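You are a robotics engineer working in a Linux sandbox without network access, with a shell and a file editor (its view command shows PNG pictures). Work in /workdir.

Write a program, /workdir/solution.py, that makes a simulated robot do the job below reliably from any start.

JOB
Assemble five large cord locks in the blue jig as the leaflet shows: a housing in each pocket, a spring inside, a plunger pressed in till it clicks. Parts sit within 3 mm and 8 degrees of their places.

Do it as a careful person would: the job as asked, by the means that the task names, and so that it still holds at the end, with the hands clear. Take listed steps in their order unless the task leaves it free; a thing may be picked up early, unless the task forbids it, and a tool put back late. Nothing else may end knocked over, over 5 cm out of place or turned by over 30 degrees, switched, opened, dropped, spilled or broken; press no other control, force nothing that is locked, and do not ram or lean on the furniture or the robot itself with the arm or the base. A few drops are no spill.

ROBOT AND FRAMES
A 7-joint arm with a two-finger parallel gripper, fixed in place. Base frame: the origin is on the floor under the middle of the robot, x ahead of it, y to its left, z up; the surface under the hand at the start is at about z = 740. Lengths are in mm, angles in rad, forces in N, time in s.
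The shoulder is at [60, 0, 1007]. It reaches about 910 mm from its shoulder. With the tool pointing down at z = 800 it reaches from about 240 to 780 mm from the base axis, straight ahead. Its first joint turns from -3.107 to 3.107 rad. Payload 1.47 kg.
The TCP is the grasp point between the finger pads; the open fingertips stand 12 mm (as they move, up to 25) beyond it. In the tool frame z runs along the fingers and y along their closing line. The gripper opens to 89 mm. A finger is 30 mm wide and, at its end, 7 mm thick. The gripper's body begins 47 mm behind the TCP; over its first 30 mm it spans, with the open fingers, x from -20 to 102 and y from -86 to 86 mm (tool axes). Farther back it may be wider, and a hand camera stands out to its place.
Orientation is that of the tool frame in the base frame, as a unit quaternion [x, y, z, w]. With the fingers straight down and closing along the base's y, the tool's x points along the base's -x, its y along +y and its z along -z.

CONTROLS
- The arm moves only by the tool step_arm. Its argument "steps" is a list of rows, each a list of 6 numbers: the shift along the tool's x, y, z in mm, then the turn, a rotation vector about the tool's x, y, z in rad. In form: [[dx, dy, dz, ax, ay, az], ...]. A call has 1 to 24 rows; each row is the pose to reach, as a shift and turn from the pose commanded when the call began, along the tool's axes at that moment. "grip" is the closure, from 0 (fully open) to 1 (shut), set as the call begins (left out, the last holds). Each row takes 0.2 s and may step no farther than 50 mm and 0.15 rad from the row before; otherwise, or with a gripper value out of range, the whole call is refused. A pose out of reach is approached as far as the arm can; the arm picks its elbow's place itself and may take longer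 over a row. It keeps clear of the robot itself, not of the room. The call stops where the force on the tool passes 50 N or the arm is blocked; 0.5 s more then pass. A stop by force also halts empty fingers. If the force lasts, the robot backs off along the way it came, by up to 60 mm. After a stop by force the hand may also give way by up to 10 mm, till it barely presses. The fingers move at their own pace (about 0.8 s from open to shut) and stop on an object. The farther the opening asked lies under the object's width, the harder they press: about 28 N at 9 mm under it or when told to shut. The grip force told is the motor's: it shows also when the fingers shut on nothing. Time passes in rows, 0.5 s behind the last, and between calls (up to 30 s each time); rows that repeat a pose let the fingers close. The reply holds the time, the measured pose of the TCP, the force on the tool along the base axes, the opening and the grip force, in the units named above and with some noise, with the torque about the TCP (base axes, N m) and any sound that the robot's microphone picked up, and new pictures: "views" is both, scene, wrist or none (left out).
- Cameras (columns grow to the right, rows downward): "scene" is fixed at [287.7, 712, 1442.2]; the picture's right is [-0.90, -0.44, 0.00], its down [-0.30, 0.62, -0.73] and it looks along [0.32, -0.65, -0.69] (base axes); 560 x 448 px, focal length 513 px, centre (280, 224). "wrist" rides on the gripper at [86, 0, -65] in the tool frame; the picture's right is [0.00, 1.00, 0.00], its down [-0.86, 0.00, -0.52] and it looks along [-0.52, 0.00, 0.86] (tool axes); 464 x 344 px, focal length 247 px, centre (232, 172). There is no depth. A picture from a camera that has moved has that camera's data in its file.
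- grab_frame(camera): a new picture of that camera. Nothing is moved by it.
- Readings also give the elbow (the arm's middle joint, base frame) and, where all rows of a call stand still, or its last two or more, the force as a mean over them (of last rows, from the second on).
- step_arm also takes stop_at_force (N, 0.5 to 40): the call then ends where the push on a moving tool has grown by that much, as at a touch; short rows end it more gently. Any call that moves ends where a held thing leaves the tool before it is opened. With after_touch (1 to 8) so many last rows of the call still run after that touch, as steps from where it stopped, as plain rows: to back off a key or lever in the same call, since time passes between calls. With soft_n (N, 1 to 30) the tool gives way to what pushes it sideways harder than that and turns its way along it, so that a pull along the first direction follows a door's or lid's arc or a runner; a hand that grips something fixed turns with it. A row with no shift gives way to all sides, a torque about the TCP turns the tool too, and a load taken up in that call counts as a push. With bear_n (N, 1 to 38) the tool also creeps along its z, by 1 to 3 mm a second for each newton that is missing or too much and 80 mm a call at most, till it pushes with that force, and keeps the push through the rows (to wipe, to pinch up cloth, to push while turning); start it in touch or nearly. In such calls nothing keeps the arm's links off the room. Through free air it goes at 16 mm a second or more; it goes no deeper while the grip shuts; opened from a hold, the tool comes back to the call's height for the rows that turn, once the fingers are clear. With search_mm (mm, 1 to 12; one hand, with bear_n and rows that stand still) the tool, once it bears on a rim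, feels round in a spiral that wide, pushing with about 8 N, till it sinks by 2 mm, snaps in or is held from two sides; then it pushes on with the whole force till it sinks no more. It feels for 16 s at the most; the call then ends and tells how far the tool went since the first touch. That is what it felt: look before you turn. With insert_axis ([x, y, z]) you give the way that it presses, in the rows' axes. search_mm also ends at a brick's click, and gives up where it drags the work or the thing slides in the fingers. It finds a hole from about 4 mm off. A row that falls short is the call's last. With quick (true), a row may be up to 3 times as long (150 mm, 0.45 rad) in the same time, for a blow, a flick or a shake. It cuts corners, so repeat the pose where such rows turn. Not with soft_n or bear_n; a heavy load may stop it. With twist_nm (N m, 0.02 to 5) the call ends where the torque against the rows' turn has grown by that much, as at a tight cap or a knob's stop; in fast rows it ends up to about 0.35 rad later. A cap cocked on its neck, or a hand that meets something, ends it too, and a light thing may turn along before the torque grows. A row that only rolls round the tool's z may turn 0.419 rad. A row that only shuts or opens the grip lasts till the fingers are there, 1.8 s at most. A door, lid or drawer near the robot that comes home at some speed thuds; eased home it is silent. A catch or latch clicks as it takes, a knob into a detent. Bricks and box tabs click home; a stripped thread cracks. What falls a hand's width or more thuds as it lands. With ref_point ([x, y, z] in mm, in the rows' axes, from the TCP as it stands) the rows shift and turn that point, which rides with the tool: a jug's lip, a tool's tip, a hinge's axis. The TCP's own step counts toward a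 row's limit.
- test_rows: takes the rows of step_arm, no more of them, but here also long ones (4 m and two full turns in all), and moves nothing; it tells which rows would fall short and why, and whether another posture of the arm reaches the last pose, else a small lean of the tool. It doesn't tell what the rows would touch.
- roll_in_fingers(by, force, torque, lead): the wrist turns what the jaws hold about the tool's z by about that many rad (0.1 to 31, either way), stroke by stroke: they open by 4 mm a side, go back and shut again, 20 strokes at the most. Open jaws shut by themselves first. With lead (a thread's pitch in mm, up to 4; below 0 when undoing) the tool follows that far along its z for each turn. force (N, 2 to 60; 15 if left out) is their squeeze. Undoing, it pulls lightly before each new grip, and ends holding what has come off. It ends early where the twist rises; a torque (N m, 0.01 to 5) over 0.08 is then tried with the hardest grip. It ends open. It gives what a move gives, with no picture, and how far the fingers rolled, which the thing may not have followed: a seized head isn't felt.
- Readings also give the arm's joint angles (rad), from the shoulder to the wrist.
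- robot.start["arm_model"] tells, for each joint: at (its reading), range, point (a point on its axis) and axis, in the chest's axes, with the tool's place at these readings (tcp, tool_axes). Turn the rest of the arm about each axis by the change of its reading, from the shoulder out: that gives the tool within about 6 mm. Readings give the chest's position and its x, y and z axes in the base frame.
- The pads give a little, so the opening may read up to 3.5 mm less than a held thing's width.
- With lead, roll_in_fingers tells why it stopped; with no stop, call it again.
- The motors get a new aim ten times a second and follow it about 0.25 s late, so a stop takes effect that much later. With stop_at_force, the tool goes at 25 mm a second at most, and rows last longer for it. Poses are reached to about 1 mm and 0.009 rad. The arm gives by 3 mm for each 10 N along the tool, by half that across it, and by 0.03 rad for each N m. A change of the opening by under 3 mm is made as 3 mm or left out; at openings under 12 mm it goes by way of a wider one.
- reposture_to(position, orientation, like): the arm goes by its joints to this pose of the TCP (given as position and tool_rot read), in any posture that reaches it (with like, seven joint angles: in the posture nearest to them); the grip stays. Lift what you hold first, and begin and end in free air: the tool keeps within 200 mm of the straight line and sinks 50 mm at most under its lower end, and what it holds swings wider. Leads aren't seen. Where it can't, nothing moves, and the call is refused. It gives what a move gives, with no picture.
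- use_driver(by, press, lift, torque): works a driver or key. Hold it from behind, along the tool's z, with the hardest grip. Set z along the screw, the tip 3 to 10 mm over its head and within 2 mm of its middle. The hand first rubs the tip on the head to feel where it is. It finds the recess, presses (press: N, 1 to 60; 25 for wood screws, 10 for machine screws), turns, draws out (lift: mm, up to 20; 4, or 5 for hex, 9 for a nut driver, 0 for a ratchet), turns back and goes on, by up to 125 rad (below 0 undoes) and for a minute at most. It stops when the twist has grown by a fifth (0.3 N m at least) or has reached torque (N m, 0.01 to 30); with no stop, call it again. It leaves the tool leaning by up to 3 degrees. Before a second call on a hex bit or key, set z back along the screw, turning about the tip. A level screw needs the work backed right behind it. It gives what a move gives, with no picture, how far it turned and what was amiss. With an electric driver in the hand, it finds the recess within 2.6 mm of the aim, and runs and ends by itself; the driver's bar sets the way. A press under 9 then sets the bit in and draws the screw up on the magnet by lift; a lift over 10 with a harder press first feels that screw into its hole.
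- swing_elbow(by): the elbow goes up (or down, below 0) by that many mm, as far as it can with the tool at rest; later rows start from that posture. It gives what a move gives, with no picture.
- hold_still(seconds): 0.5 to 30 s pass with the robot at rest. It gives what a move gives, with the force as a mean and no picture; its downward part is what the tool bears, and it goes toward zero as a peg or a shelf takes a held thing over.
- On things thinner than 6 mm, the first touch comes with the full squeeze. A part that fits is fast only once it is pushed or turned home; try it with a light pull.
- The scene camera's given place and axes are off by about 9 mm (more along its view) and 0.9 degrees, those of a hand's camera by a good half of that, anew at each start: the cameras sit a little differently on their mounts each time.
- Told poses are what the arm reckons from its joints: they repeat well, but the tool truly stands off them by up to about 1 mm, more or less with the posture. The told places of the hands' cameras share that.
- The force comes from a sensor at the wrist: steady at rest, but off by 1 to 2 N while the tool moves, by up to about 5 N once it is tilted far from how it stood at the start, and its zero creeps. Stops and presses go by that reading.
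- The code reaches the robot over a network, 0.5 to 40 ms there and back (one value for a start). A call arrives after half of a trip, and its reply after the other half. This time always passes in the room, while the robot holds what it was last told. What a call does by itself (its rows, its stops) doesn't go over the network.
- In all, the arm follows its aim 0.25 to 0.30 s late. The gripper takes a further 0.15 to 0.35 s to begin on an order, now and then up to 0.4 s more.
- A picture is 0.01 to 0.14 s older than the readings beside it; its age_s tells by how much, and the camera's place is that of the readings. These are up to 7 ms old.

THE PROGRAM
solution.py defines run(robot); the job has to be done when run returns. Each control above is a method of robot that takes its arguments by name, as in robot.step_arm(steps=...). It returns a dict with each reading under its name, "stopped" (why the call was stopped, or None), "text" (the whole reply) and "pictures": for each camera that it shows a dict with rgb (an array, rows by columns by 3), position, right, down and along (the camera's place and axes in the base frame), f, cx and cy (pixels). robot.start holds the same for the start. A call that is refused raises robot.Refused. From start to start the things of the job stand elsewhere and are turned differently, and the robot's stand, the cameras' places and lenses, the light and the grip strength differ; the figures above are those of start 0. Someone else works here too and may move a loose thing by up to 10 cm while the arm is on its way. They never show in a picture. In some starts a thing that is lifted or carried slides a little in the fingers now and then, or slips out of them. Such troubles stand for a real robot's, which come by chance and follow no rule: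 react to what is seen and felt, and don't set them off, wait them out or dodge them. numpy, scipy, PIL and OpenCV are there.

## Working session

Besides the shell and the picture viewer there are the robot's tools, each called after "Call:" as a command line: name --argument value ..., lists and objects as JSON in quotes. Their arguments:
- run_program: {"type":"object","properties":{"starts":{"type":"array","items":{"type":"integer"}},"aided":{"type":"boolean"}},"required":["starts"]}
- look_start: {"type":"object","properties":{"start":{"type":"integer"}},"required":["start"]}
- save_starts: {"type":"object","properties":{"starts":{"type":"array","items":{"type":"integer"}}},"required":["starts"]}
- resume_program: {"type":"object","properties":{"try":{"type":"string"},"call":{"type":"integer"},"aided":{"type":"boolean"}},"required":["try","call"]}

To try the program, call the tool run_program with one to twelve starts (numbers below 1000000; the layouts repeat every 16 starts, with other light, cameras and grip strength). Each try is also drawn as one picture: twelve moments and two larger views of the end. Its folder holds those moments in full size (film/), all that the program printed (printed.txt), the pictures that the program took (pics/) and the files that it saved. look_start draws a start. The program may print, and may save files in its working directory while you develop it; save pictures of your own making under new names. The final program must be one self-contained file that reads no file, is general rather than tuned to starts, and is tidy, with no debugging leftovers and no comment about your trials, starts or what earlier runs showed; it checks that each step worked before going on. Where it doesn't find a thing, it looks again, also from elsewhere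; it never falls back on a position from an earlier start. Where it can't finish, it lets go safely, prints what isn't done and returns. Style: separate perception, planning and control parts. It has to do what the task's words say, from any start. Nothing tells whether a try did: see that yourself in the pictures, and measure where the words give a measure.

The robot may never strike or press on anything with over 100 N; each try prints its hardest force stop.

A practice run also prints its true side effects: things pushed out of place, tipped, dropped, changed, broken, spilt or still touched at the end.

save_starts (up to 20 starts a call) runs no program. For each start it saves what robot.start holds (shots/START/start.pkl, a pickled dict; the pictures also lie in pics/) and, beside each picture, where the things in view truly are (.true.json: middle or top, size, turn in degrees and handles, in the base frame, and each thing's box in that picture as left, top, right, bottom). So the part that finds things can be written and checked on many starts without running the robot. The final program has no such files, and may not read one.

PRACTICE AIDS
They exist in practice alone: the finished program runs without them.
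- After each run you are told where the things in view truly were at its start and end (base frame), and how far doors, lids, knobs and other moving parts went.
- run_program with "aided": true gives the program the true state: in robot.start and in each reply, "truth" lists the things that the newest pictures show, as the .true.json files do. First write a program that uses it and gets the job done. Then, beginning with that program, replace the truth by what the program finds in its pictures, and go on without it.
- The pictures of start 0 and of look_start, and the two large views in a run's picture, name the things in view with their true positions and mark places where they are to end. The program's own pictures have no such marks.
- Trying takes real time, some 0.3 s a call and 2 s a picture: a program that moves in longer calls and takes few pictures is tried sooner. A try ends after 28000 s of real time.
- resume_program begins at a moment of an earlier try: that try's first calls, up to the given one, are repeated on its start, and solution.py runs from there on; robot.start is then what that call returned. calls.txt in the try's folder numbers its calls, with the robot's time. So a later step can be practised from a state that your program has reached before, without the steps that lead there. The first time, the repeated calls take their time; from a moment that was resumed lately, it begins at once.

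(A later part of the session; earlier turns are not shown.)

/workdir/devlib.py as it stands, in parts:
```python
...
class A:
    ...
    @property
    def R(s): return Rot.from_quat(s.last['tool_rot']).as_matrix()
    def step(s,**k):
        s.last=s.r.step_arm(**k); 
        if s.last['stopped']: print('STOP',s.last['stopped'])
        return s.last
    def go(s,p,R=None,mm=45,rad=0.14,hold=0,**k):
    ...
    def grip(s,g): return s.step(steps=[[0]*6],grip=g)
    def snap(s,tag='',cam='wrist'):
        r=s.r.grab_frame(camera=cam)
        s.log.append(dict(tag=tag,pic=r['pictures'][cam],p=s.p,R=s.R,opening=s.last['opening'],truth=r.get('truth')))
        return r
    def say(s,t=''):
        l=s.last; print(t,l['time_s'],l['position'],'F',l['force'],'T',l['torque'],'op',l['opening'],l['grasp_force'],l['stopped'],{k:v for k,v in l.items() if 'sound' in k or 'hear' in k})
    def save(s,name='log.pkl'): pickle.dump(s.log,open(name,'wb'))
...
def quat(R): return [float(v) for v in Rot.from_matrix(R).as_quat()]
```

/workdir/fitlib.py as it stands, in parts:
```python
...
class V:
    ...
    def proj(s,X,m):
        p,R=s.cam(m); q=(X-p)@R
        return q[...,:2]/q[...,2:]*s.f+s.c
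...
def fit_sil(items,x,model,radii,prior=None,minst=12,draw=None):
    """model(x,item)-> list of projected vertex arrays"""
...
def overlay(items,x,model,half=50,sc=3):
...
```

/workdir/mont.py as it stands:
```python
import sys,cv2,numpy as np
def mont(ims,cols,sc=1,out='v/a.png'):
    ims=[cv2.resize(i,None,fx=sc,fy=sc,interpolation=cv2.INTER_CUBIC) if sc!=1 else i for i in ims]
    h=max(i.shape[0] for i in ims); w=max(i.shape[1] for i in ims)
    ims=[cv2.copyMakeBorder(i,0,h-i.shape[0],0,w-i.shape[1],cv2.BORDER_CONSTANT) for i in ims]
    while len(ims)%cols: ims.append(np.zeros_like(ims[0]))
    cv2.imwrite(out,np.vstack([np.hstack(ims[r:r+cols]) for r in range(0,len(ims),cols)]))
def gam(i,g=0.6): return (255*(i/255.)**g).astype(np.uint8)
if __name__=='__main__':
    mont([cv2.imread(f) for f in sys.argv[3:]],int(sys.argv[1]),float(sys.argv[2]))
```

View /workdir/v/a.png

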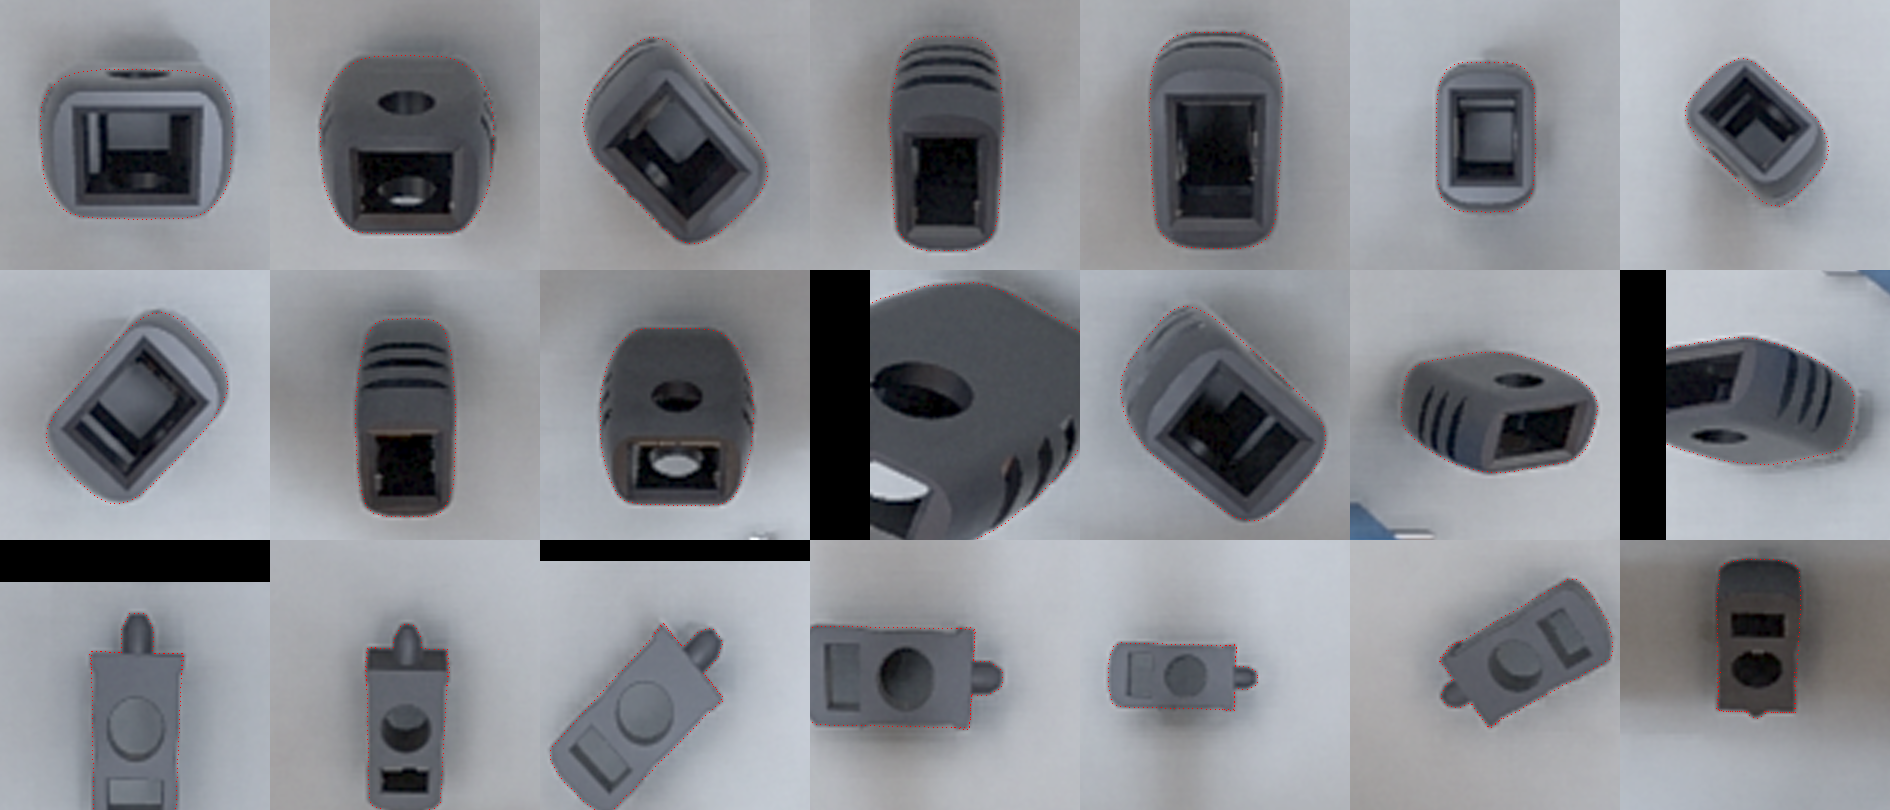

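```bash
cd /workdir
python3 - <<'E'
import pickle,cv2
from mont import *
L=pickle.load(open('runs/003_start0/log.pkl','rb'))
print([l['opening'] for l in L[:8]])
g=lambda i:gam(L[i]['pic']['rgb'][:,:,::-1],.5)
mont([g(0)[194:344,0:150],g(3)[194:344,82:232],g(7)[194:344,157:307]],3,4,'v/a.png')
E
```

```text
[88.8, 70.8, 52.9, 36.1, 26.9, 17.9, 8.1, 0.0]
```

View /workdir/v/a.png

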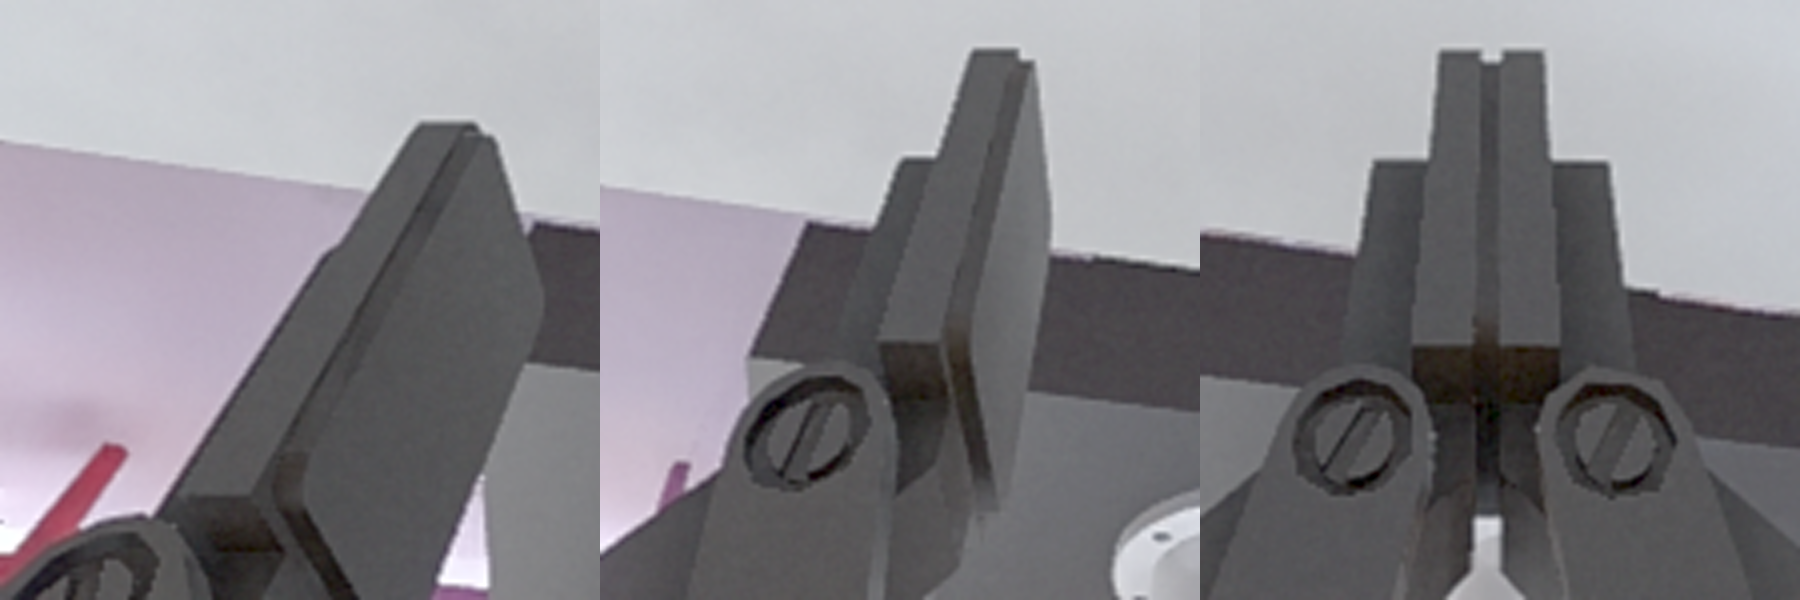

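```bash
cd /workdir; cat > simik.py <<'E'
import pickle,re,numpy as np
from scipy.spatial.transform import Rotation as Rot
np.set_printoptions(suppress=True,linewidth=200,precision=2)
st=pickle.load(open('shots/0/start.pkl','rb')); M=st['arm_model']
A=np.array(M['axis']);A/=np.linalg.norm(A,axis=1)[:,None];P=np.array(M['point'])+st['chest position'];q0=np.array(M['at']);tcp=np.array(M['tcp'])+st['chest position'];R0=np.array(M['tool_axes']).T
def fk(q):
    R=np.eye(3);t=np.zeros(3);ax=[];pt=[]
    for i in range(7):
        ax.append(R@A[i]);pt.append(R@P[i]+t)
        r=Rot.from_rotvec(A[i]*(q[i]-q0[i])).as_matrix(); t=t+R@(P[i]-r@P[i]);R=R@r
    p=R@tcp+t;ax=np.array(ax);pt=np.array(pt)
    return p,R@R0,np.vstack([np.cross(ax,p-pt).T,ax.T])
Q=[np.array(eval(l[l.rindex('['):])) for l in open('runs/003_start0/printed.txt') if re.match(r'^(-?\d|housing|plunger)',l)]
L=pickle.load(open('runs/003_start0/log.pkl','rb'))[8:]
for k in range(1,28):
    p,R,J=fk(Q[k]); e=p-L[k]['p']
    q=Q[k-1].copy();p0,R_0,_=fk(q);w=Rot.from_matrix(R@R_0.T).as_rotvec()
    for s in np.linspace(0,1,200):
        pp,RR,J=fk(q);S=np.diag([1,1,1,250,250,250.])
        d=np.r_[p0+(p-p0)*s-pp,Rot.from_matrix(Rot.from_rotvec(w*s).as_matrix()@R_0@RR.T).as_rotvec()]
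        J=S@J;q+=J.T@np.linalg.solve(J@J.T+np.eye(6)*4,S@d)
    print(k,e,q-Q[k])
E
python3 simik.py; head -5 runs/003_start0/calls.txt
```

```text
1 [-0.01 -0.33 -0.66] [ 0.02  0.   -0.02 -0.   -0.01  0.    0.  ]
2 [0.38 0.33 0.46] [ 0.01 -0.   -0.01 -0.   -0.   -0.    0.  ]
3 [-0.27  0.5  -0.3 ] [-0.04  0.01  0.06 -0.   -0.04  0.01  0.02]
4 [ 0.11  0.39 -0.04] [-0.02  0.01  0.02 -0.   -0.02  0.    0.01]
5 [-0.06  0.2  -0.06] [-0.01  0.    0.01 -0.   -0.01  0.    0.01]
6 [-0.31  0.28 -0.15] [-0.    0.    0.01 -0.   -0.01  0.    0.  ]
7 [-0.47  0.17 -0.26] [ 0.01 -0.01 -0.02  0.    0.02 -0.01 -0.01]
8 [ 0.15 -0.42  0.04] [ 0. -0. -0. -0.  0.  0. -0.]
9 [0.07 0.49 0.46] [-0.02  0.    0.03 -0.   -0.01  0.    0.01]
10 [-0.03  0.34 -0.62] [-0.01  0.    0.01 -0.   -0.01  0.    0.  ]
11 [-0.23  0.19 -0.8 ] [ 0.02 -0.   -0.03  0.    0.02 -0.   -0.01]
12 [-0.14 -0.57 -0.49] [-0.02  0.    0.03 -0.   -0.02  0.01  0.01]
13 [ 0.56 -0.95  0.14] [ 0.03 -0.   -0.03  0.    0.01 -0.01 -0.01]
14 [0.32 0.44 0.33] [ 0.05  0.08 -0.15 -0.36 -1.84  0.06  1.76]
15 [-0.45 -0.66 -0.82] [ 0.09 -0.03 -0.09  0.    0.05 -0.01 -0.04]
16 [-0.13 -0.17 -0.55] [-0.  0.  0. -0. -0.  0.  0.]
17 [-0.26  0.3  -0.08] [ 0.   -0.   -0.01  0.    0.   -0.   -0.  ]
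18 [ 0.05 -0.41 -0.46] [-0.01  0.01  0.01 -0.   -0.01  0.01  0.01]
19 [ 0.64 -0.18  0.1 ] [-0.  0.  0. -0. -0.  0.  0.]
20 [ 0.37 -0.27  0.45] [ 0.   -0.01 -0.01  0.    0.01 -0.   -0.01]
21 [ 0.96 -0.13  0.25] [-0.  0.  0. -0. -0.  0.  0.]
22 [-0.01  0.79 -0.01] [-0.03 -0.    0.02 -0.   -0.01  0.    0.01]
23 [ 0.32 -0.27  0.13] [-0.38 -0.24  0.42 -0.09 -0.51  0.26  0.39]
24 [-0.38  0.05 -0.57] [ 0.61  0.82 -1.04 -0.52 -2.17 -1.72  2.32]
25 [-0.17  0.4  -0.03] [ 0.  0. -0. -0.  0.  0. -0.]
26 [0.45 0.46 0.37] [ 0.01  0.   -0.01 -0.    0.    0.   -0.  ]
27 [-0.4   0.83 -0.69] [ 0.01  0.   -0.01 -0.    0.    0.   -0.  ]
1 3.7 s reposture_to
2 4.7 s step_arm
3 5.5 s step_arm
4 5.5 s grab_frame
5 6.7 s step_arm
```

```bash
cd /workdir
mkdir -p src; cat > src/10_geometry.py <<'E'
# ======================================================================
# Geometry
# ======================================================================

UP = np.array([0.0, 0.0, 1.0])


def rot(vector):
    """Rotation matrix of a rotation vector."""
    return cv2.Rodrigues(np.asarray(vector, float))[0]


def rotvec(matrix):
    return Rotation.from_matrix(matrix).as_rotvec()


def rot_x(angle):
    return rot([angle, 0, 0])


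def rot_y(angle):
    return rot([0, angle, 0])


def rot_z(angle):
    return rot([0, 0, angle])


def unit(vector):
    return vector / np.linalg.norm(vector, axis=-1, keepdims=True)


def heading(vector):
    return math.atan2(vector[1], vector[0])


def wrap(angle, period=2 * math.pi):
    return (angle + period / 2) % period - period / 2


def hand_axes(yaw, tilt=0.0):
    """Tool orientation with the camera's side toward `yaw`; with a positive
    tilt the fingers point that way too and the camera rides on top."""
    return rot_z(yaw) @ rot_y(-tilt) @ np.diag([1.0, -1.0, -1.0])


def box(xs, ys, zs):
    return np.array([[x, y, z] for x in xs for y in ys for z in zs], float)


class Pose:
    """A rigid placement; `a * b` chains two, `a(points)` moves points."""

    def __init__(self, p=(0, 0, 0), R=np.eye(3)):
        self.p, self.R = np.array(p, float), np.array(R, float)

    def __call__(self, points):
        return np.asarray(points) @ self.R.T + self.p

    def __mul__(self, other):
        return Pose(self(other.p), self.R @ other.R)

    def inverse(self):
        return Pose(-self.p @ self.R, self.R.T)

    def shifted(self, shift):
        return Pose(self.p + shift, self.R)

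    def nudged(self, step):
        """Shifted by step[:3] and turned about its own origin by step[3:]."""
        return Pose(self.p + step[:3], rot(step[3:6]) @ self.R)

    def gap(self, other):
        """The step that `nudged` needs to get to the other pose."""
        return np.r_[other.p - self.p, rotvec(other.R @ self.R.T)]
E
cat > src/00_head.py <<'E'
"""Assemble five large cord locks in the blue jig (mm, rad, N)."""

import math

import cv2
import numpy as np
from scipy.optimize import least_squares
from scipy.spatial.transform import Rotation
E
cat > explib.py <<'E'
import pickle
for f in ('00_head','10_geometry'): exec(open(f'/workdir/src/{f}.py').read())
from devlib import A,quat
d=math.radians
np.set_printoptions(suppress=True,linewidth=200,precision=2)
class B(A):
    def settle(s,p,R,tol=.3,n=5,verbose=False):
        s.go(p,R)
        for i in range(n):
            e=np.array(p)-s.p; w=np.linalg.norm(rotvec(R@s.R.T))
            if verbose: print('  err',e,round(w,4))
            if np.linalg.norm(e)<tol and w<.005: break
            s.go(p,R)
    def push(s,vec,f,step=2,**k):
        v=s.R.T@np.array(vec,float); n=min(24,int(np.ceil(np.linalg.norm(v)/step)))
        s.last=s.r.step_arm(steps=[[*map(float,v*(i+1)/n),0,0,0] for i in range(n)],stop_at_force=f,**k)
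    def width(s,w): s.grip(float(np.clip(1-w/89,0,1)))
    def tell(s,t=''):
        l=s.last; ex=[x for x in l['text'].split('\n') if not x.startswith(('time_s','position','tool_rot','force:','torque:','opening','grasp_force','joint','elbow','chest'))]
        print(t,l['time_s'],l['position'],'F',l['force'],'op',l['opening'],l['grasp_force'],ex)
    def rp(s,p,R,like): s.last=s.r.reposture_to(position=list(map(float,p)),orientation=quat(R),like=like)
E
cat > solution.py <<'E'
import sys
sys.path.insert(0,'/workdir')
from explib import *
def run(robot):
    a=B(robot)
    a.rp([420,180,950],hand_axes(0.4),[0.4,0,0,1.7,0,1.6,0])
    a.go([400,330,860],hand_axes(d(90),d(10)))
    a.go([400,180,850],hand_axes(d(90),d(10)))
    for g in (0,0.2,0.4,0.6,0.7,0.8,0.86,1.0,.8,.6,.3):
        a.grip(g); a.snap('finger')
    for w,tilt in ((30,0),(14,0),(0,0),(20,-20),(20,-30),(20,-38),(20,-44),(20,-50),(20,15)):
        a.width(w); R=hand_axes(0,d(tilt)); a.go([370,180,810],R); a.settle([370,180,778],R,verbose=(w==30 or tilt==-30))
        a.push([0,0,-15],2,step=.7); a.tell((w,tilt)); print('    T',a.last['torque'],a.last['joint angles'])
        a.push([0,0,-1],20,step=.5); a.tell('    more')
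        if tilt<-35: a.snap('s','scene')
        a.go([370,180,810],R)
    a.go([400,180,900],hand_axes(0))
    a.save()
E
```

```text
(no output)
```

Call:
run_program --starts '[0]' --aided true

```text
start 0: the program ran to its end; ended at 137 s after 126 calls; force stops 0; side effects: none; picture: runs/004_start0/film.png
truly, at the start (base frame, mm): large housing middle [492.0, 71.0, 758.0], turned 52.0 degrees; large spring middle [754.0, 102.0, 749.0], turned 151.0 degrees; large housing middle [484.0, 295.0, 758.0], turned 137.0 degrees; large spring middle [638.0, 375.0, 749.0], turned 58.0 degrees; large housing middle [588.0, 309.0, 758.0], turned 100.0 degrees; large housing middle [703.0, 27.0, 758.0], turned -2.0 degrees; large spring middle [764.0, 246.0, 749.0], turned 167.0 degrees; large housing middle [470.0, -10.0, 758.0], turned 133.0 degrees; large spring middle [551.0, 52.0, 749.0], turned -86.0 degrees; large plunger middle [575.0, 383.0, 745.0], turned -145.0 degrees; large plunger middle [544.0, -53.0, 745.0], turned -98.0 degrees; large plunger middle [690.0, 128.0, 745.0], turned 165.0 degrees; large plunger middle [553.0, 212.0, 745.0], turned -154.0 degrees; large plunger middle [530.0, 148.0, 745.0], turned -91.0 degrees; press nest middle [560.0, -180.0, 753.0], turned -90.0 degrees; press nest middle [550.0, -120.0, 753.0], turned -90.0 degrees
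truly, at the end (base frame, mm): large housing middle [492.0, 71.0, 758.0], turned 52.0 degrees; large spring middle [754.0, 102.0, 749.0], turned 151.0 degrees; large housing middle [484.0, 295.0, 758.0], turned 137.0 degrees; large spring middle [638.0, 375.0, 749.0], turned 58.0 degrees; large housing middle [588.0, 309.0, 758.0], turned 100.0 degrees; large housing middle [703.0, 27.0, 758.0], turned -2.0 degrees; large housing middle [470.0, -10.0, 758.0], turned 133.0 degrees; large spring middle [551.0, 52.0, 749.0], turned -86.0 degrees; large plunger middle [575.0, 383.0, 745.0], turned -145.0 degrees; large plunger middle [544.0, -53.0, 745.0], turned -98.0 degrees; large plunger middle [690.0, 128.0, 745.0], turned 165.0 degrees; large plunger middle [553.0, 212.0, 745.0], turned -154.0 degrees; large plunger middle [530.0, 148.0, 745.0], turned -91.0 degrees; spring peg bar middle [730.0, 225.0, 749.0], turned -90.0 degrees; press nest middle [550.0, -120.0, 753.0], turned -90.0 degrees; press nest middle [620.0, -145.0, 753.0], turned -90.0 degrees
l got"]
    T [0.02, 0.0, -0.01] [0.265, 0.08, 0.25, 2.658, -0.03, 0.4, 0.545]
    more 63.0 [370.0, 179.6, 764.2] F [-0.7, -0.3, 3.1] op 0.0 22.8 []
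(20, -20) 74.8 [370.3, 180.3, 768.9] F [0.0, 0.3, 0.6] op 19.9 0.0 ["stopped in row 15: the force on the tool changed by as much as was asked; the commanded pose now lies on the row's line, as far along as the tool got"]
    T [-0.04, -0.01, 0.0] [0.236, 0.241, 0.213, 2.37, 0.133, 0.853, 0.353]
    more 75.8 [370.3, 180.3, 768.9] F [-0.8, -0.1, 3.1] op 19.9 0.2 []
  err [0.  0.3 0.4] 0.004
  err [-0.7 -0.4  0.3] 0.0065
  err [ 0.3  0.2 -0.8] 0.0083
  err [0.4 0.2 0.2] 0.0043
  err [-0.7 -0.3  0.8] 0.0086
(20, -30) 86.8 [369.9, 179.9, 769.3] F [0.0, 0.3, 0.5] op 19.9 0.1 ["stopped in row 16: the force on the tool changed by as much as was asked; the commanded pose now lies on the row's line, as far along as the tool got"]
    T [-0.03, 0.02, 0.02] [0.213, 0.358, 0.201, 2.215, 0.155, 1.063, 0.312]
    more 87.8 [369.9, 179.9, 769.3] F [-0.8, 0.0, 3.0] op 19.9 0.1 []
(20, -38) 98.7 [370.2, 179.5, 769.3] F [0.1, 0.3, 0.5] op 19.9 0.0 ["stopped in row 16: the force on the tool changed by as much as was asked; the commanded pose now lies on the row's line, as far along as the tool got"]
    T [-0.03, 0.04, 0.02] [0.197, 0.466, 0.194, 2.082, 0.168, 1.227, 0.293]
    more 99.7 [370.2, 179.5, 769.3] F [-0.5, 0.0, 3.0] op 19.9 0.0 []
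(20, -44) 109.1 [369.7, 180.0, 768.5] F [0.0, 0.4, 0.3] op 19.9 0.0 ["stopped in row 16: the force on the tool changed by as much as was asked; the commanded pose now lies on the row's line, as far along as the tool got"]
    T [-0.03, 0.05, 0.03] [0.188, 0.548, 0.19, 1.984, 0.176, 1.342, 0.288]
    more 110.0 [369.6, 179.9, 768.4] F [1.3, 1.2, 2.4] op 19.9 0.1 []
(20, -50) 120.2 [369.7, 179.9, 771.5] F [0.1, 0.3, 0.6] op 19.9 0.0 ["stopped in row 13: the force on the tool changed by as much as was asked; the commanded pose now lies on the row's line, as far along as the tool got"]
    T [-0.03, -0.01, 0.01] [0.178, 0.627, 0.187, 1.888, 0.185, 1.463, 0.281]
    more 121.2 [369.6, 180.0, 771.0] F [-0.8, 0.2, 2.2] op 19.9 0.1 []
(20, 15) 133.8 [369.6, 180.4, 768.5] F [0.1, 0.0, 0.4] op 19.9 0.1 ["stopped in row 17: the force on the tool changed by as much as was asked; the commanded pose now lies on the row's line, as far along as the tool got"]
    T [-0.01, 0.03, 0.0] [0.037, 0.037, 0.408, 2.766, -0.866, 0.164, 1.288]
    more 134.8 [369.5, 180.4, 768.4] F [-1.5, -1.1, 5.6] op 19.9 0.1 []
```

```bash
cd /workdir; sed -i "s/print(t,l\['time_s'\],l\['position'\],'F',l\['force'\],'op',l\['opening'\],l\['grasp_force'\],ex)/print(t,l['time_s'],l['position'],'F',l['force'],'op',l['opening'],l['grasp_force'],[x.split('; the commanded')[0].replace('the force on the tool changed by as much as was asked','touch') for x in ex])/" explib.py; head -14 runs/004_start0/printed.txt | cut -c1-110
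cat > fitfing.py <<'E'
from fitlib import *
from mont import *
np.set_printoptions(suppress=True,linewidth=200)
m,pose,g=pickle.load(open('cal0.pkl','rb'))
L=pickle.load(open('runs/004_start0/log.pkl','rb'))
items=[(V(l),k) for k,l in enumerate(L) if l['tag']=='finger']
print([it[0].op for it in items])
def box(xs,ys,zs): return np.array([[a,b,c] for a in xs for b in ys for c in zs])
def fing(s,op,tip):
    hw,y0,y1,phw,pin,rad,rhw,ry,rz,pl=s[:10]
    out=[]
    for sg in (-1,1):
        pad=np.array([[sx*a,y,z] for sx in (-1,1) for a,z in ((phw,-pin-rad),(phw-.293*rad,-pin-.293*rad),(phw-rad,-pin),(phw,-36)) for y in (0,y0)])
        for q in (box((-hw,hw),(y0,y1),(0,-pl)),pad,box((-rhw,rhw),(y1,ry),(-rz,-36))):
            out.append((q+[0,op/2,tip])*[1,sg,1])
    return out
n=len(items)
x=np.r_[16,2,7,15,1,2,8,13,15,38,0,0,[12+13*(1-(it[0].op/89)**2) for it in items],np.zeros(n)]
def model(x,it):
    v,k=it
    return [v.proj((q+[x[10],x[11],0])@v.R.T+v.p,m) for q in fing(x,v.op+x[12+n+k],x[12+k])]
import fitlib
fe=fitlib.find_edges
def fe2(img,uv,n,pol,r):
    q,s=fe(img,uv,n,pol,r); s[uv[:,1]>272+np.maximum(0,abs(uv[:,0]-232)-40)*.35]=0; return q,s
fitlib.find_edges=fe2
x0=x.copy()
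x=fit_sil(items,x,model,(6,4,3,2,2),lambda x:np.r_[(x-x0)[:10]*.3,x[10]*20,x[12+n:]*2],minst=25)
print(x[:12].round(2));print(x[12:12+n].round(2));print(x[12+n:].round(2))
ims=overlay(items,x,model,0,3)
mont([ims[0][600:,100:560],ims[3][600:,460:920],ims[6][600:,460:920]],3,1,'v/a.png')
E
python3 fitfing.py
```

```text
  err [ 0.1 -0.7  0.5] 0.0072
  err [-0.4  0.7 -0.3] 0.0085
  err [-0.1 -0.2 -0.3] 0.0069
  err [ 0.1 -0.2  0.8] 0.0072
  err [ 0.1 -0.3 -0.3] 0.0082
(30, 0) 34.6 [370.2, 179.8, 764.8] F [0.2, 0.0, 0.8] op 30.0 0.0 ["stopped in row 22: the force on the tool ch
    T [-0.01, 0.01, -0.01] [0.274, 0.077, 0.244, 2.66, -0.058, 0.401, 0.565]
    more 35.6 [370.1, 179.9, 764.7] F [-0.7, -0.5, 3.4] op 30.0 0.0 []
(14, 0) 48.2 [369.6, 180.0, 765.5] F [0.3, 0.1, 0.6] op 14.0 0.0 ["stopped in row 22: the force on the tool ch
    T [0.0, 0.03, -0.01] [0.271, 0.075, 0.246, 2.662, -0.035, 0.401, 0.543]
    more 49.4 [369.5, 180.0, 765.4] F [-0.5, -0.1, 2.9] op 14.0 0.1 []
(0, 0) 62.0 [370.0, 179.6, 764.2] F [0.1, -0.1, 0.7] op 0.0 22.9 ["stopped in row 22: the force on the tool ch
    T [0.02, 0.0, -0.01] [0.265, 0.08, 0.25, 2.658, -0.03, 0.4, 0.545]
    more 63.0 [370.0, 179.6, 764.2] F [-0.7, -0.3, 3.1] op 0.0 22.8 []
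[88.8, 70.8, 52.9, 36.1, 26.9, 17.9, 12.0, 0.0, 17.9, 36.1, 61.9]
med 0.147
[15.76  0.6   7.   15.59 -1.27  4.83  7.32 14.19 17.49 41.34  0.01  0.45]
[11.89 18.04 21.98 24.21 24.81 24.91 24.92 24.16 24.95 24.21 20.38]
[ 2.55  2.07  1.52  0.92  0.88  0.66  0.41 -1.71  0.63  0.89  1.75]
```

View /workdir/v/a.png

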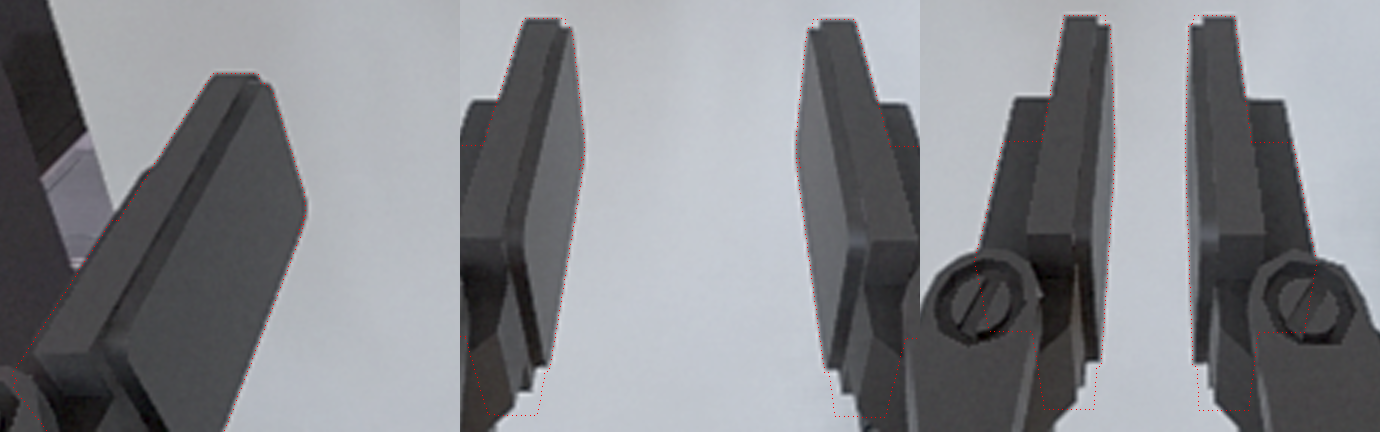

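```bash
cd /workdir
cat > solution.py <<'E'
import sys
sys.path.insert(0,'/workdir')
from explib import *
def run(robot):
    a=B(robot)
    a.rp([560,180,950],hand_axes(0.4),[0.4,0,0,1.7,0,1.6,0])
    R=hand_axes(0)
    def err(t): print(t,np.array(p)-a.p,rotvec(R@a.R.T)*1000,a.last['joint angles'])
    p=[620,200,850]; a.go(p,R); err('go')
    for i in range(2): a.step(steps=[[0]*6]); err('zero')
    a.step(steps=[[0]*6]*6); err('zeros')
    for i in range(6): a.step(steps=[[0.25,0,0,0,0,0]]); err('x.25')
    for i in range(6): a.step(steps=[[-0.25,0,0,0,0,0]]); err('-x.25')
    for i in range(5): a.step(steps=[[0,.3,0,0,0,0]]); err('y.3')
    for i in range(5): a.step(steps=[[0,0,3,0,0,0]]); err('z3')
    a.step(steps=[[0,0,-15,0,0,0]]); err('-z15')
    a.step(steps=[[0,0,k,0,0,0] for k in range(1,16)]); err('z15 slow')
    a.step(steps=[[0,0,-k,0,0,0] for k in range(1,16)]); err('-z15 slow')
E
```

```text
(no output)
```

Call:
run_program --starts '[0]' --aided true

```text
start 0: the program ran to its end; ended at 33 s after 30 calls; force stops 0; side effects: none; picture: runs/005_start0/film.png
truly, at the start (base frame, mm): large housing middle [492.0, 71.0, 758.0], turned 52.0 degrees; large spring middle [754.0, 102.0, 749.0], turned 151.0 degrees; large housing middle [484.0, 295.0, 758.0], turned 137.0 degrees; large spring middle [638.0, 375.0, 749.0], turned 58.0 degrees; large housing middle [588.0, 309.0, 758.0], turned 100.0 degrees; large housing middle [703.0, 27.0, 758.0], turned -2.0 degrees; large spring middle [764.0, 246.0, 749.0], turned 167.0 degrees; large housing middle [470.0, -10.0, 758.0], turned 133.0 degrees; large spring middle [551.0, 52.0, 749.0], turned -86.0 degrees; large plunger middle [575.0, 383.0, 745.0], turned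 -145.0 degrees; large plunger middle [544.0, -53.0, 745.0], turned -98.0 degrees; large plunger middle [690.0, 128.0, 745.0], turned 165.0 degrees; large plunger middle [553.0, 212.0, 745.0], turned -154.0 degrees; large plunger middle [530.0, 148.0, 745.0], turned -91.0 degrees; press nest middle [560.0, -180.0, 753.0], turned -90.0 degrees; press nest middle [550.0, -120.0, 753.0], turned -90.0 degrees
truly, at the end (base frame, mm): large housing middle [492.0, 71.0, 758.0], turned 52.0 degrees; large housing middle [484.0, 295.0, 758.0], turned 137.0 degrees; large spring middle [638.0, 375.0, 749.0], turned 58.0 degrees; large housing middle [588.0, 309.0, 758.0], turned 100.0 degrees; large housing middle [470.0, -10.0, 758.0], turned 133.0 degrees; large spring middle [551.0, 52.0, 749.0], turned -86.0 degrees; large plunger middle [575.0, 383.0, 745.0], turned -145.0 degrees; large plunger middle [544.0, -53.0, 745.0], turned -98.0 degrees; large plunger middle [690.0, 128.0, 745.0], turned 165.0 degrees; large plunger middle [553.0, 212.0, 745.0], turned -154.0 degrees; large plunger middle [530.0, 148.0, 745.0], turned -91.0 degrees; spring peg bar middle [730.0, 225.0, 749.0], turned -90.0 degrees; plunger holder middle [790.0, 135.0, 746.0], turned -90.0 degrees; blue sample lock middle [725.0, 459.0, 749.0], turned -83.0 degrees; lock leaflet middle [935.0, 179.0, 873.0], turned -94.0 degrees; yellow sample lock middle [803.0, 459.0, 749.0], turned -87.0 degrees
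go [-0.7 -0.3 -1. ] [-6.  0.  0.] [0.024, 0.569, 0.387, 1.646, -0.243, 0.974, 0.492]
zero [-0.1  0.  -0.6] [-6.  0.  0.] [0.023, 0.567, 0.387, 1.651, -0.243, 0.97, 0.492]
zero [-0.2  0.  -0.7] [-6.  0.  0.] [0.023, 0.567, 0.387, 1.649, -0.243, 0.97, 0.492]
zeros [-0.2  0.  -0.7] [-6.  0.  0.] [0.023, 0.567, 0.387, 1.649, -0.243, 0.97, 0.492]
x.25 [-0.2  0.  -0.7] [-6.  0.  0.] [0.023, 0.567, 0.387, 1.649, -0.243, 0.97, 0.492]
x.25 [-0.2  0.  -0.7] [-6.  0.  0.] [0.023, 0.567, 0.387, 1.649, -0.243, 0.97, 0.492]
x.25 [-1.2 -0.5 -0.7] [-6.  0.  0.] [0.024, 0.571, 0.386, 1.644, -0.243, 0.972, 0.492]
x.25 [-1.  -0.4 -0.5] [-6.  0.  0.] [0.024, 0.571, 0.386, 1.646, -0.243, 0.972, 0.492]
x.25 [-1.1 -0.4 -0.6] [-6.  0.  0.] [0.024, 0.571, 0.386, 1.644, -0.243, 0.972, 0.492]
x.25 [-1.1 -0.4 -0.6] [-6.  0.  0.] [0.024, 0.571, 0.386, 1.644, -0.243, 0.972, 0.492]
-x.25 [-1.1 -0.4 -0.6] [-6.  0.  0.] [0.024, 0.571, 0.386, 1.644, -0.243, 0.972, 0.492]
-x.25 [-1.1 -0.4 -0.6] [-6.  0.  0.] [0.024, 0.571, 0.386, 1.644, -0.243, 0.972, 0.492]
-x.25 [-1.1 -0.4 -0.6] [-6.  0.  0.] [0.024, 0.571, 0.386, 1.644, -0.243, 0.972, 0.492]
-x.25 [-1.1 -0.4 -0.6] [-6.  0.  0.] [0.024, 0.571, 0.386, 1.644, -0.243, 0.972, 0.492]
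-x.25 [-0.2  0.1 -0.7] [-6.  0.  0.] [0.023, 0.567, 0.387, 1.651, -0.243, 0.97, 0.492]
-x.25 [-0.3  0.  -0.8] [-6.  0.  0.] [0.024, 0.567, 0.387, 1.649, -0.243, 0.97, 0.492]
y.3 [-0.3  0.  -0.8] [-6.  0.  0.] [0.024, 0.567, 0.387, 1.649, -0.243, 0.97, 0.492]
y.3 [-0.3  0.  -0.8] [-6.  0.  0.] [0.024, 0.567, 0.387, 1.649, -0.243, 0.97, 0.492]
y.3 [-0.3  0.  -0.8] [-6.  0.  0.] [0.024, 0.567, 0.387, 1.649, -0.243, 0.97, 0.492]
y.3 [-0.7  1.1 -0.7] [-6.  0.  0.] [0.023, 0.567, 0.386, 1.649, -0.243, 0.97, 0.49]
y.3 [ 0.3  1.5 -0.3] [-4.  0.  0.] [0.021, 0.565, 0.387, 1.655, -0.241, 0.969, 0.49]
z3 [0.4 1.4 2.8] [-4.  0.  0.] [0.023, 0.569, 0.386, 1.658, -0.243, 0.962, 0.492]
z3 [0.  1.6 5.7] [-4.  0.  0.] [0.023, 0.574, 0.384, 1.658, -0.246, 0.955, 0.492]
z3 [0.2 1.7 8.7] [-4.  0.  0.] [0.024, 0.578, 0.382, 1.662, -0.248, 0.948, 0.494]
z3 [ 0.   1.6 11.9] [-4.  0.  0.] [0.024, 0.583, 0.38, 1.663, -0.25, 0.942, 0.494]
z3 [-0.1  1.4 14.8] [-4.  0.  0.] [0.026, 0.588, 0.379, 1.665, -0.251, 0.935, 0.496]
-z15 [-0.4  1.4  0.3] [-4.  0.  0.] [0.024, 0.567, 0.382, 1.653, -0.239, 0.967, 0.489]
z15 slow [-0.4  1.2 14.9] [-6.  0.  0.] [0.03, 0.588, 0.375, 1.663, -0.25, 0.935, 0.496]
-z15 slow [ 0.   1.5 -0.7] [-6.  0.  0.] [0.026, 0.564, 0.38, 1.655, -0.237, 0.967, 0.489]
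```

```bash
cd /workdir
cat > src/40_arm.py <<'E'
# ======================================================================
# Control: the arm
# ======================================================================

class Arm:
    """Straight moves, touches and grips; it keeps count of the commanded pose,
    from which the robot measures its rows."""

    def __init__(self, robot):
        self.robot = robot
        self.reading = robot.start
        self.aim = self.pose

    @property
    def pose(self):
        return Pose(self.reading["position"], Rotation.from_quat(self.reading["tool_rot"]).as_matrix())

    @property
    def joints(self):
        return np.array(self.reading["joint angles"])

    @property
    def opening(self):
        return self.reading["opening"]

    @property
    def force(self):
        return np.array(self.reading["force"])

    def rows(self, poses):
        steps = [self.aim.gap(pose) for pose in poses]
        return [[float(v) for v in np.r_[s[:3] @ self.aim.R, s[3:] @ self.aim.R]] for s in steps]

    def run_rows(self, poses, **options):
        """Go through the poses; True if nothing stopped the tool on the way."""
        for k in range(0, len(poses), 24):
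            part = poses[k:k + 24]
            start = self.aim
            self.reading = self.robot.step_arm(steps=self.rows(part), **options)
            self.aim = part[-1]
            miss = self.pose.gap(self.aim)
            if self.reading["stopped"] or np.linalg.norm(miss[:3]) > 12 or np.linalg.norm(miss[3:]) > 0.08:
                self.aim = self.pose
                way = part[-1].p - start.p
                if "row's line" in self.reading["text"] and np.linalg.norm(way) > 1:
                    way = unit(way)
                    self.aim = Pose(start.p + way * (way @ (self.pose.p - start.p)), start.R)
                return False
        return True

    def line(self, goal, mm=40.0, rad=0.13, rest=0, **options):
        return self.run_rows(between(self.aim, goal, mm, rad) + [goal] * rest, **options)

    def settle(self, tolerance=0.5):
        """Take out what the readings still show between the tool and its aim."""
        goal = self.aim
        for _ in range(4):
            miss = self.pose.gap(goal)
            if np.linalg.norm(miss[:2]) < tolerance and abs(miss[2]) < 1.5 * tolerance \
                    and np.linalg.norm(miss[3:]) < 0.008:
                break
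            self.run_rows([goal.nudged(0.7 * miss)] * 2)
            self.aim = goal

    def feel(self, shift, force, mm=1.0):
        """Move by `shift` till the push has grown by `force`; True at a touch."""
        return not self.line(self.aim.shifted(shift), mm=mm, stop_at_force=force)

    def swing(self, goal, joints):
        """Go by the joints; True if the tool got there."""
        quaternion = Rotation.from_matrix(goal.R).as_quat()
        try:
            self.reading = self.robot.reposture_to(
                position=goal.p.tolist(), orientation=quaternion.tolist(), like=joints.tolist())
        except self.robot.Refused:
            return False
        arrived = not self.reading["stopped"] and np.linalg.norm(self.pose.p - goal.p) < 8
        self.aim = goal if arrived else self.pose
        return arrived

    def open_to(self, width):
        grip = float(np.clip(1 - width / FULL_OPENING, 0, 1))
        self.reading = self.robot.step_arm(steps=[[0] * 6], grip=grip)

    def rest(self, seconds=0.5):
        self.reading = self.robot.hold_still(seconds=seconds)


def between(start, goal, mm, rad):
    """Evenly spaced poses on the straight way from start (left out) to goal."""
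    step = start.gap(goal)
    count = max(1, math.ceil(np.linalg.norm(step[:3]) / mm), math.ceil(np.linalg.norm(step[3:]) / rad))
    return [start.nudged(step * k / count) for k in range(1, count + 1)]
E
cat >> explib.py <<'E'
FULL_OPENING=89.0
exec(open('/workdir/src/40_arm.py').read())
class X(Arm):
    log=[]
    def tell(s,t=''):
        l=s.reading; ex=[x for x in l['text'].split('\n') if not x.startswith(('time_s','position','tool_rot','force:','torque:','opening','grasp_force','joint','elbow','chest'))]
        print(t,l['position'],'F',l['force'],'op',l['opening'],l['grasp_force'],[x.split('; the commanded')[0].replace('the force on the tool changed by as much as was asked','touch') for x in ex] or '')
    def snap(s,tag='',cam='wrist',near=None):
        r=s.robot.grab_frame(camera=cam)
        s.log.append(dict(tag=tag,pic=r['pictures'][cam],p=s.pose.p,R=s.pose.R,opening=s.opening,truth=r.get('truth')))
        if near is not None: print('   truth',tag,[(t['name'][6:9],t['centre'],t['yaw'],t['tilt'],t['foot_top_z']) for t in r['truth'] if np.linalg.norm(np.array(t['centre'][:2])-near[:2])<22])
        pickle.dump(s.log,open('log.pkl','wb'))
    def to(s,p,R,**k): return s.line(Pose(p,R),rest=1,**k)
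E
cat > solution.py <<'E'
import sys
sys.path.insert(0,'/workdir')
from explib import *
def run(robot):
    a=X(robot)
    a.swing(Pose([500,180,950],hand_axes(0.4)),np.array([0.4,0,0,1.7,0,1.6,0]))
    J=Pose([640.2,181.1,762],rot_z(1.567-math.pi/2))
    for k,(x,y,yaw) in zip((0,1),((492,72.2,.91),(484.4,296.1,2.38-math.pi))):
        P=J([0,46*k,0]); R=hand_axes(yaw)
        a.open_to(30); a.to([x,y,830],R); a.to([x,y,787],R); a.settle(); a.open_to(8); a.tell('grasp'); a.to([x,y,840],R); a.snap('hold',near=np.array([x,y]))
        R=hand_axes(1.567*(1-2*k)); a.to([*P[:2],840],R); a.to([*P[:2],812],R); a.settle(); a.snap('over')
        a.feel([0,0,-24],4); a.tell('seat'); a.open_to(28); a.to([*P[:2],850],R); a.snap('done',near=P)
    for k,(x,y) in zip((0,1),((551.2,53),(638.3,376))):
        P=J([0,46*k,0]); R=hand_axes(1.567*k)
        a.to([x,y,850],R); a.open_to(20); a.to([x,y,800],R); a.to([x,y,776],R); a.settle(); a.open_to(3); a.tell('grasp'); a.to([x,y,850],R); a.snap('hold',near=np.array([x,y]))
        a.to([*P[:2],850],R); a.to([*P[:2],821],R); a.settle(); a.snap('over')
        a.feel([0,0,-16],3); a.tell('seat'); a.open_to(16); a.to([*P[:2],850],R); a.snap('done',near=P)
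        R=hand_axes(0,d(31)); a.to([P[0]-40,P[1],850],R); a.snap('top',near=P)
    a.to([500,180,900],hand_axes(0))
E
```

```text
(no output)
```

Call:
run_program --starts '[0]' --aided true

```text
start 0: the program ran to its end; ended at 91 s after 66 calls; force stops 0; side effects: none; picture: runs/006_start0/film.png
truly, at the start (base frame, mm): large housing middle [492.0, 71.0, 758.0], turned 52.0 degrees; large spring middle [754.0, 102.0, 749.0], turned 151.0 degrees; large housing middle [484.0, 295.0, 758.0], turned 137.0 degrees; large spring middle [638.0, 375.0, 749.0], turned 58.0 degrees; large housing middle [588.0, 309.0, 758.0], turned 100.0 degrees; large housing middle [703.0, 27.0, 758.0], turned -2.0 degrees; large spring middle [764.0, 246.0, 749.0], turned 167.0 degrees; large housing middle [470.0, -10.0, 758.0], turned 133.0 degrees; large spring middle [551.0, 52.0, 749.0], turned -86.0 degrees; large plunger middle [575.0, 383.0, 745.0], turned -145.0 degrees; large plunger middle [544.0, -53.0, 745.0], turned -98.0 degrees; large plunger middle [690.0, 128.0, 745.0], turned 165.0 degrees; large plunger middle [553.0, 212.0, 745.0], turned -154.0 degrees; large plunger middle [530.0, 148.0, 745.0], turned -91.0 degrees; press nest middle [560.0, -180.0, 753.0], turned -90.0 degrees; press nest middle [550.0, -120.0, 753.0], turned -90.0 degrees
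truly, at the end (base frame, mm): large housing middle [640.0, 180.0, 764.0], turned 90.0 degrees; large spring middle [754.0, 102.0, 749.0], turned 151.0 degrees; large housing middle [640.0, 226.0, 764.0], turned 90.0 degrees; large housing middle [588.0, 309.0, 758.0], turned 100.0 degrees; large housing middle [703.0, 27.0, 758.0], turned -2.0 degrees; large housing middle [470.0, -10.0, 758.0], turned 133.0 degrees; large plunger middle [575.0, 383.0, 745.0], turned -145.0 degrees; large plunger middle [544.0, -53.0, 745.0], turned -98.0 degrees; large plunger middle [690.0, 128.0, 745.0], turned 165.0 degrees; large plunger middle [553.0, 212.0, 745.0], turned -154.0 degrees; large plunger middle [530.0, 148.0, 745.0], turned -91.0 degrees; spring peg bar middle [730.0, 225.0, 749.0], turned -90.0 degrees; plunger holder middle [790.0, 135.0, 746.0], turned -90.0 degrees; stop collar middle [690.0, -120.0, 750.0], turned -90.0 degrees; blue sample lock middle [725.0, 459.0, 749.0], turned -83.0 degrees; press nest middle [560.0, -180.0, 753.0], turned -90.0 degrees
grasp [492.0, 72.0, 787.2] F [-0.1, 0.0, 0.4] op 17.9 23.3 ['mean force: [-0.05, -0.02, 0.39]']
   truth hold [('hou', [492.0, 72.0, 811.0], 52.0, 0, [793.0, 829.0])]
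seat [640.3, 180.7, 793.0] F [-0.3, 0.0, 0.8] op 17.9 22.6 ['stopped in row 24: touch']
   truth done [('hou', [640.0, 180.0, 764.0], 90.0, 0, [746.0, 782.0])]
grasp [484.2, 296.3, 787.5] F [0.1, -0.2, 0.2] op 17.9 24.7 ['mean force: [0.02, -0.19, 0.28]']
   truth hold [('hou', [485.0, 296.0, 811.0], 136.0, 1, [792.0, 829.0])]
seat [640.3, 227.3, 793.2] F [-0.1, -0.3, 0.8] op 17.9 24.4 ['stopped in row 23: touch']
   truth done [('hou', [640.0, 226.0, 764.0], 90.0, 0, [746.0, 782.0])]
grasp [551.3, 52.6, 775.7] F [0.1, 0.1, 0.4] op 8.7 17.0 ['mean force: [0.07, 0.02, 0.4]']
   truth hold [('spr', [551.0, 53.0, 823.0], -86.0, 0, [814.0, 832.0])]
seat [640.8, 181.2, 806.9] F [0.1, 0.1, 0.9] op 8.7 17.3 ['stopped in row 16: touch']
   truth done [('hou', [640.0, 180.0, 764.0], 90.0, 0, [746.0, 782.0]), ('spr', [640.0, 179.0, 758.0], -58.0, 0, [749.0, 767.0])]
   truth top [('hou', [640.0, 180.0, 764.0], 90.0, 0, [746.0, 782.0]), ('spr', [640.0, 179.0, 758.0], -58.0, 0, [749.0, 767.0])]
grasp [638.8, 376.0, 775.9] F [0.4, 0.0, 0.7] op 8.7 15.5 ['mean force: [0.21, 0.05, 0.56]']
   truth hold [('spr', [639.0, 375.0, 824.0], 59.0, 0, [814.0, 833.0])]
seat [640.7, 226.7, 806.9] F [0.1, 0.1, 0.7] op 8.7 15.3 ['stopped in row 16: touch']
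   truth done [('hou', [640.0, 226.0, 764.0], 90.0, 0, [746.0, 782.0]), ('spr', [640.0, 226.0, 758.0], 69.0, 0, [749.0, 767.0])]
   truth top [('hou', [640.0, 226.0, 764.0], 90.0, 0, [746.0, 782.0]), ('spr', [640.0, 226.0, 758.0], 69.0, 0, [749.0, 767.0])]
```

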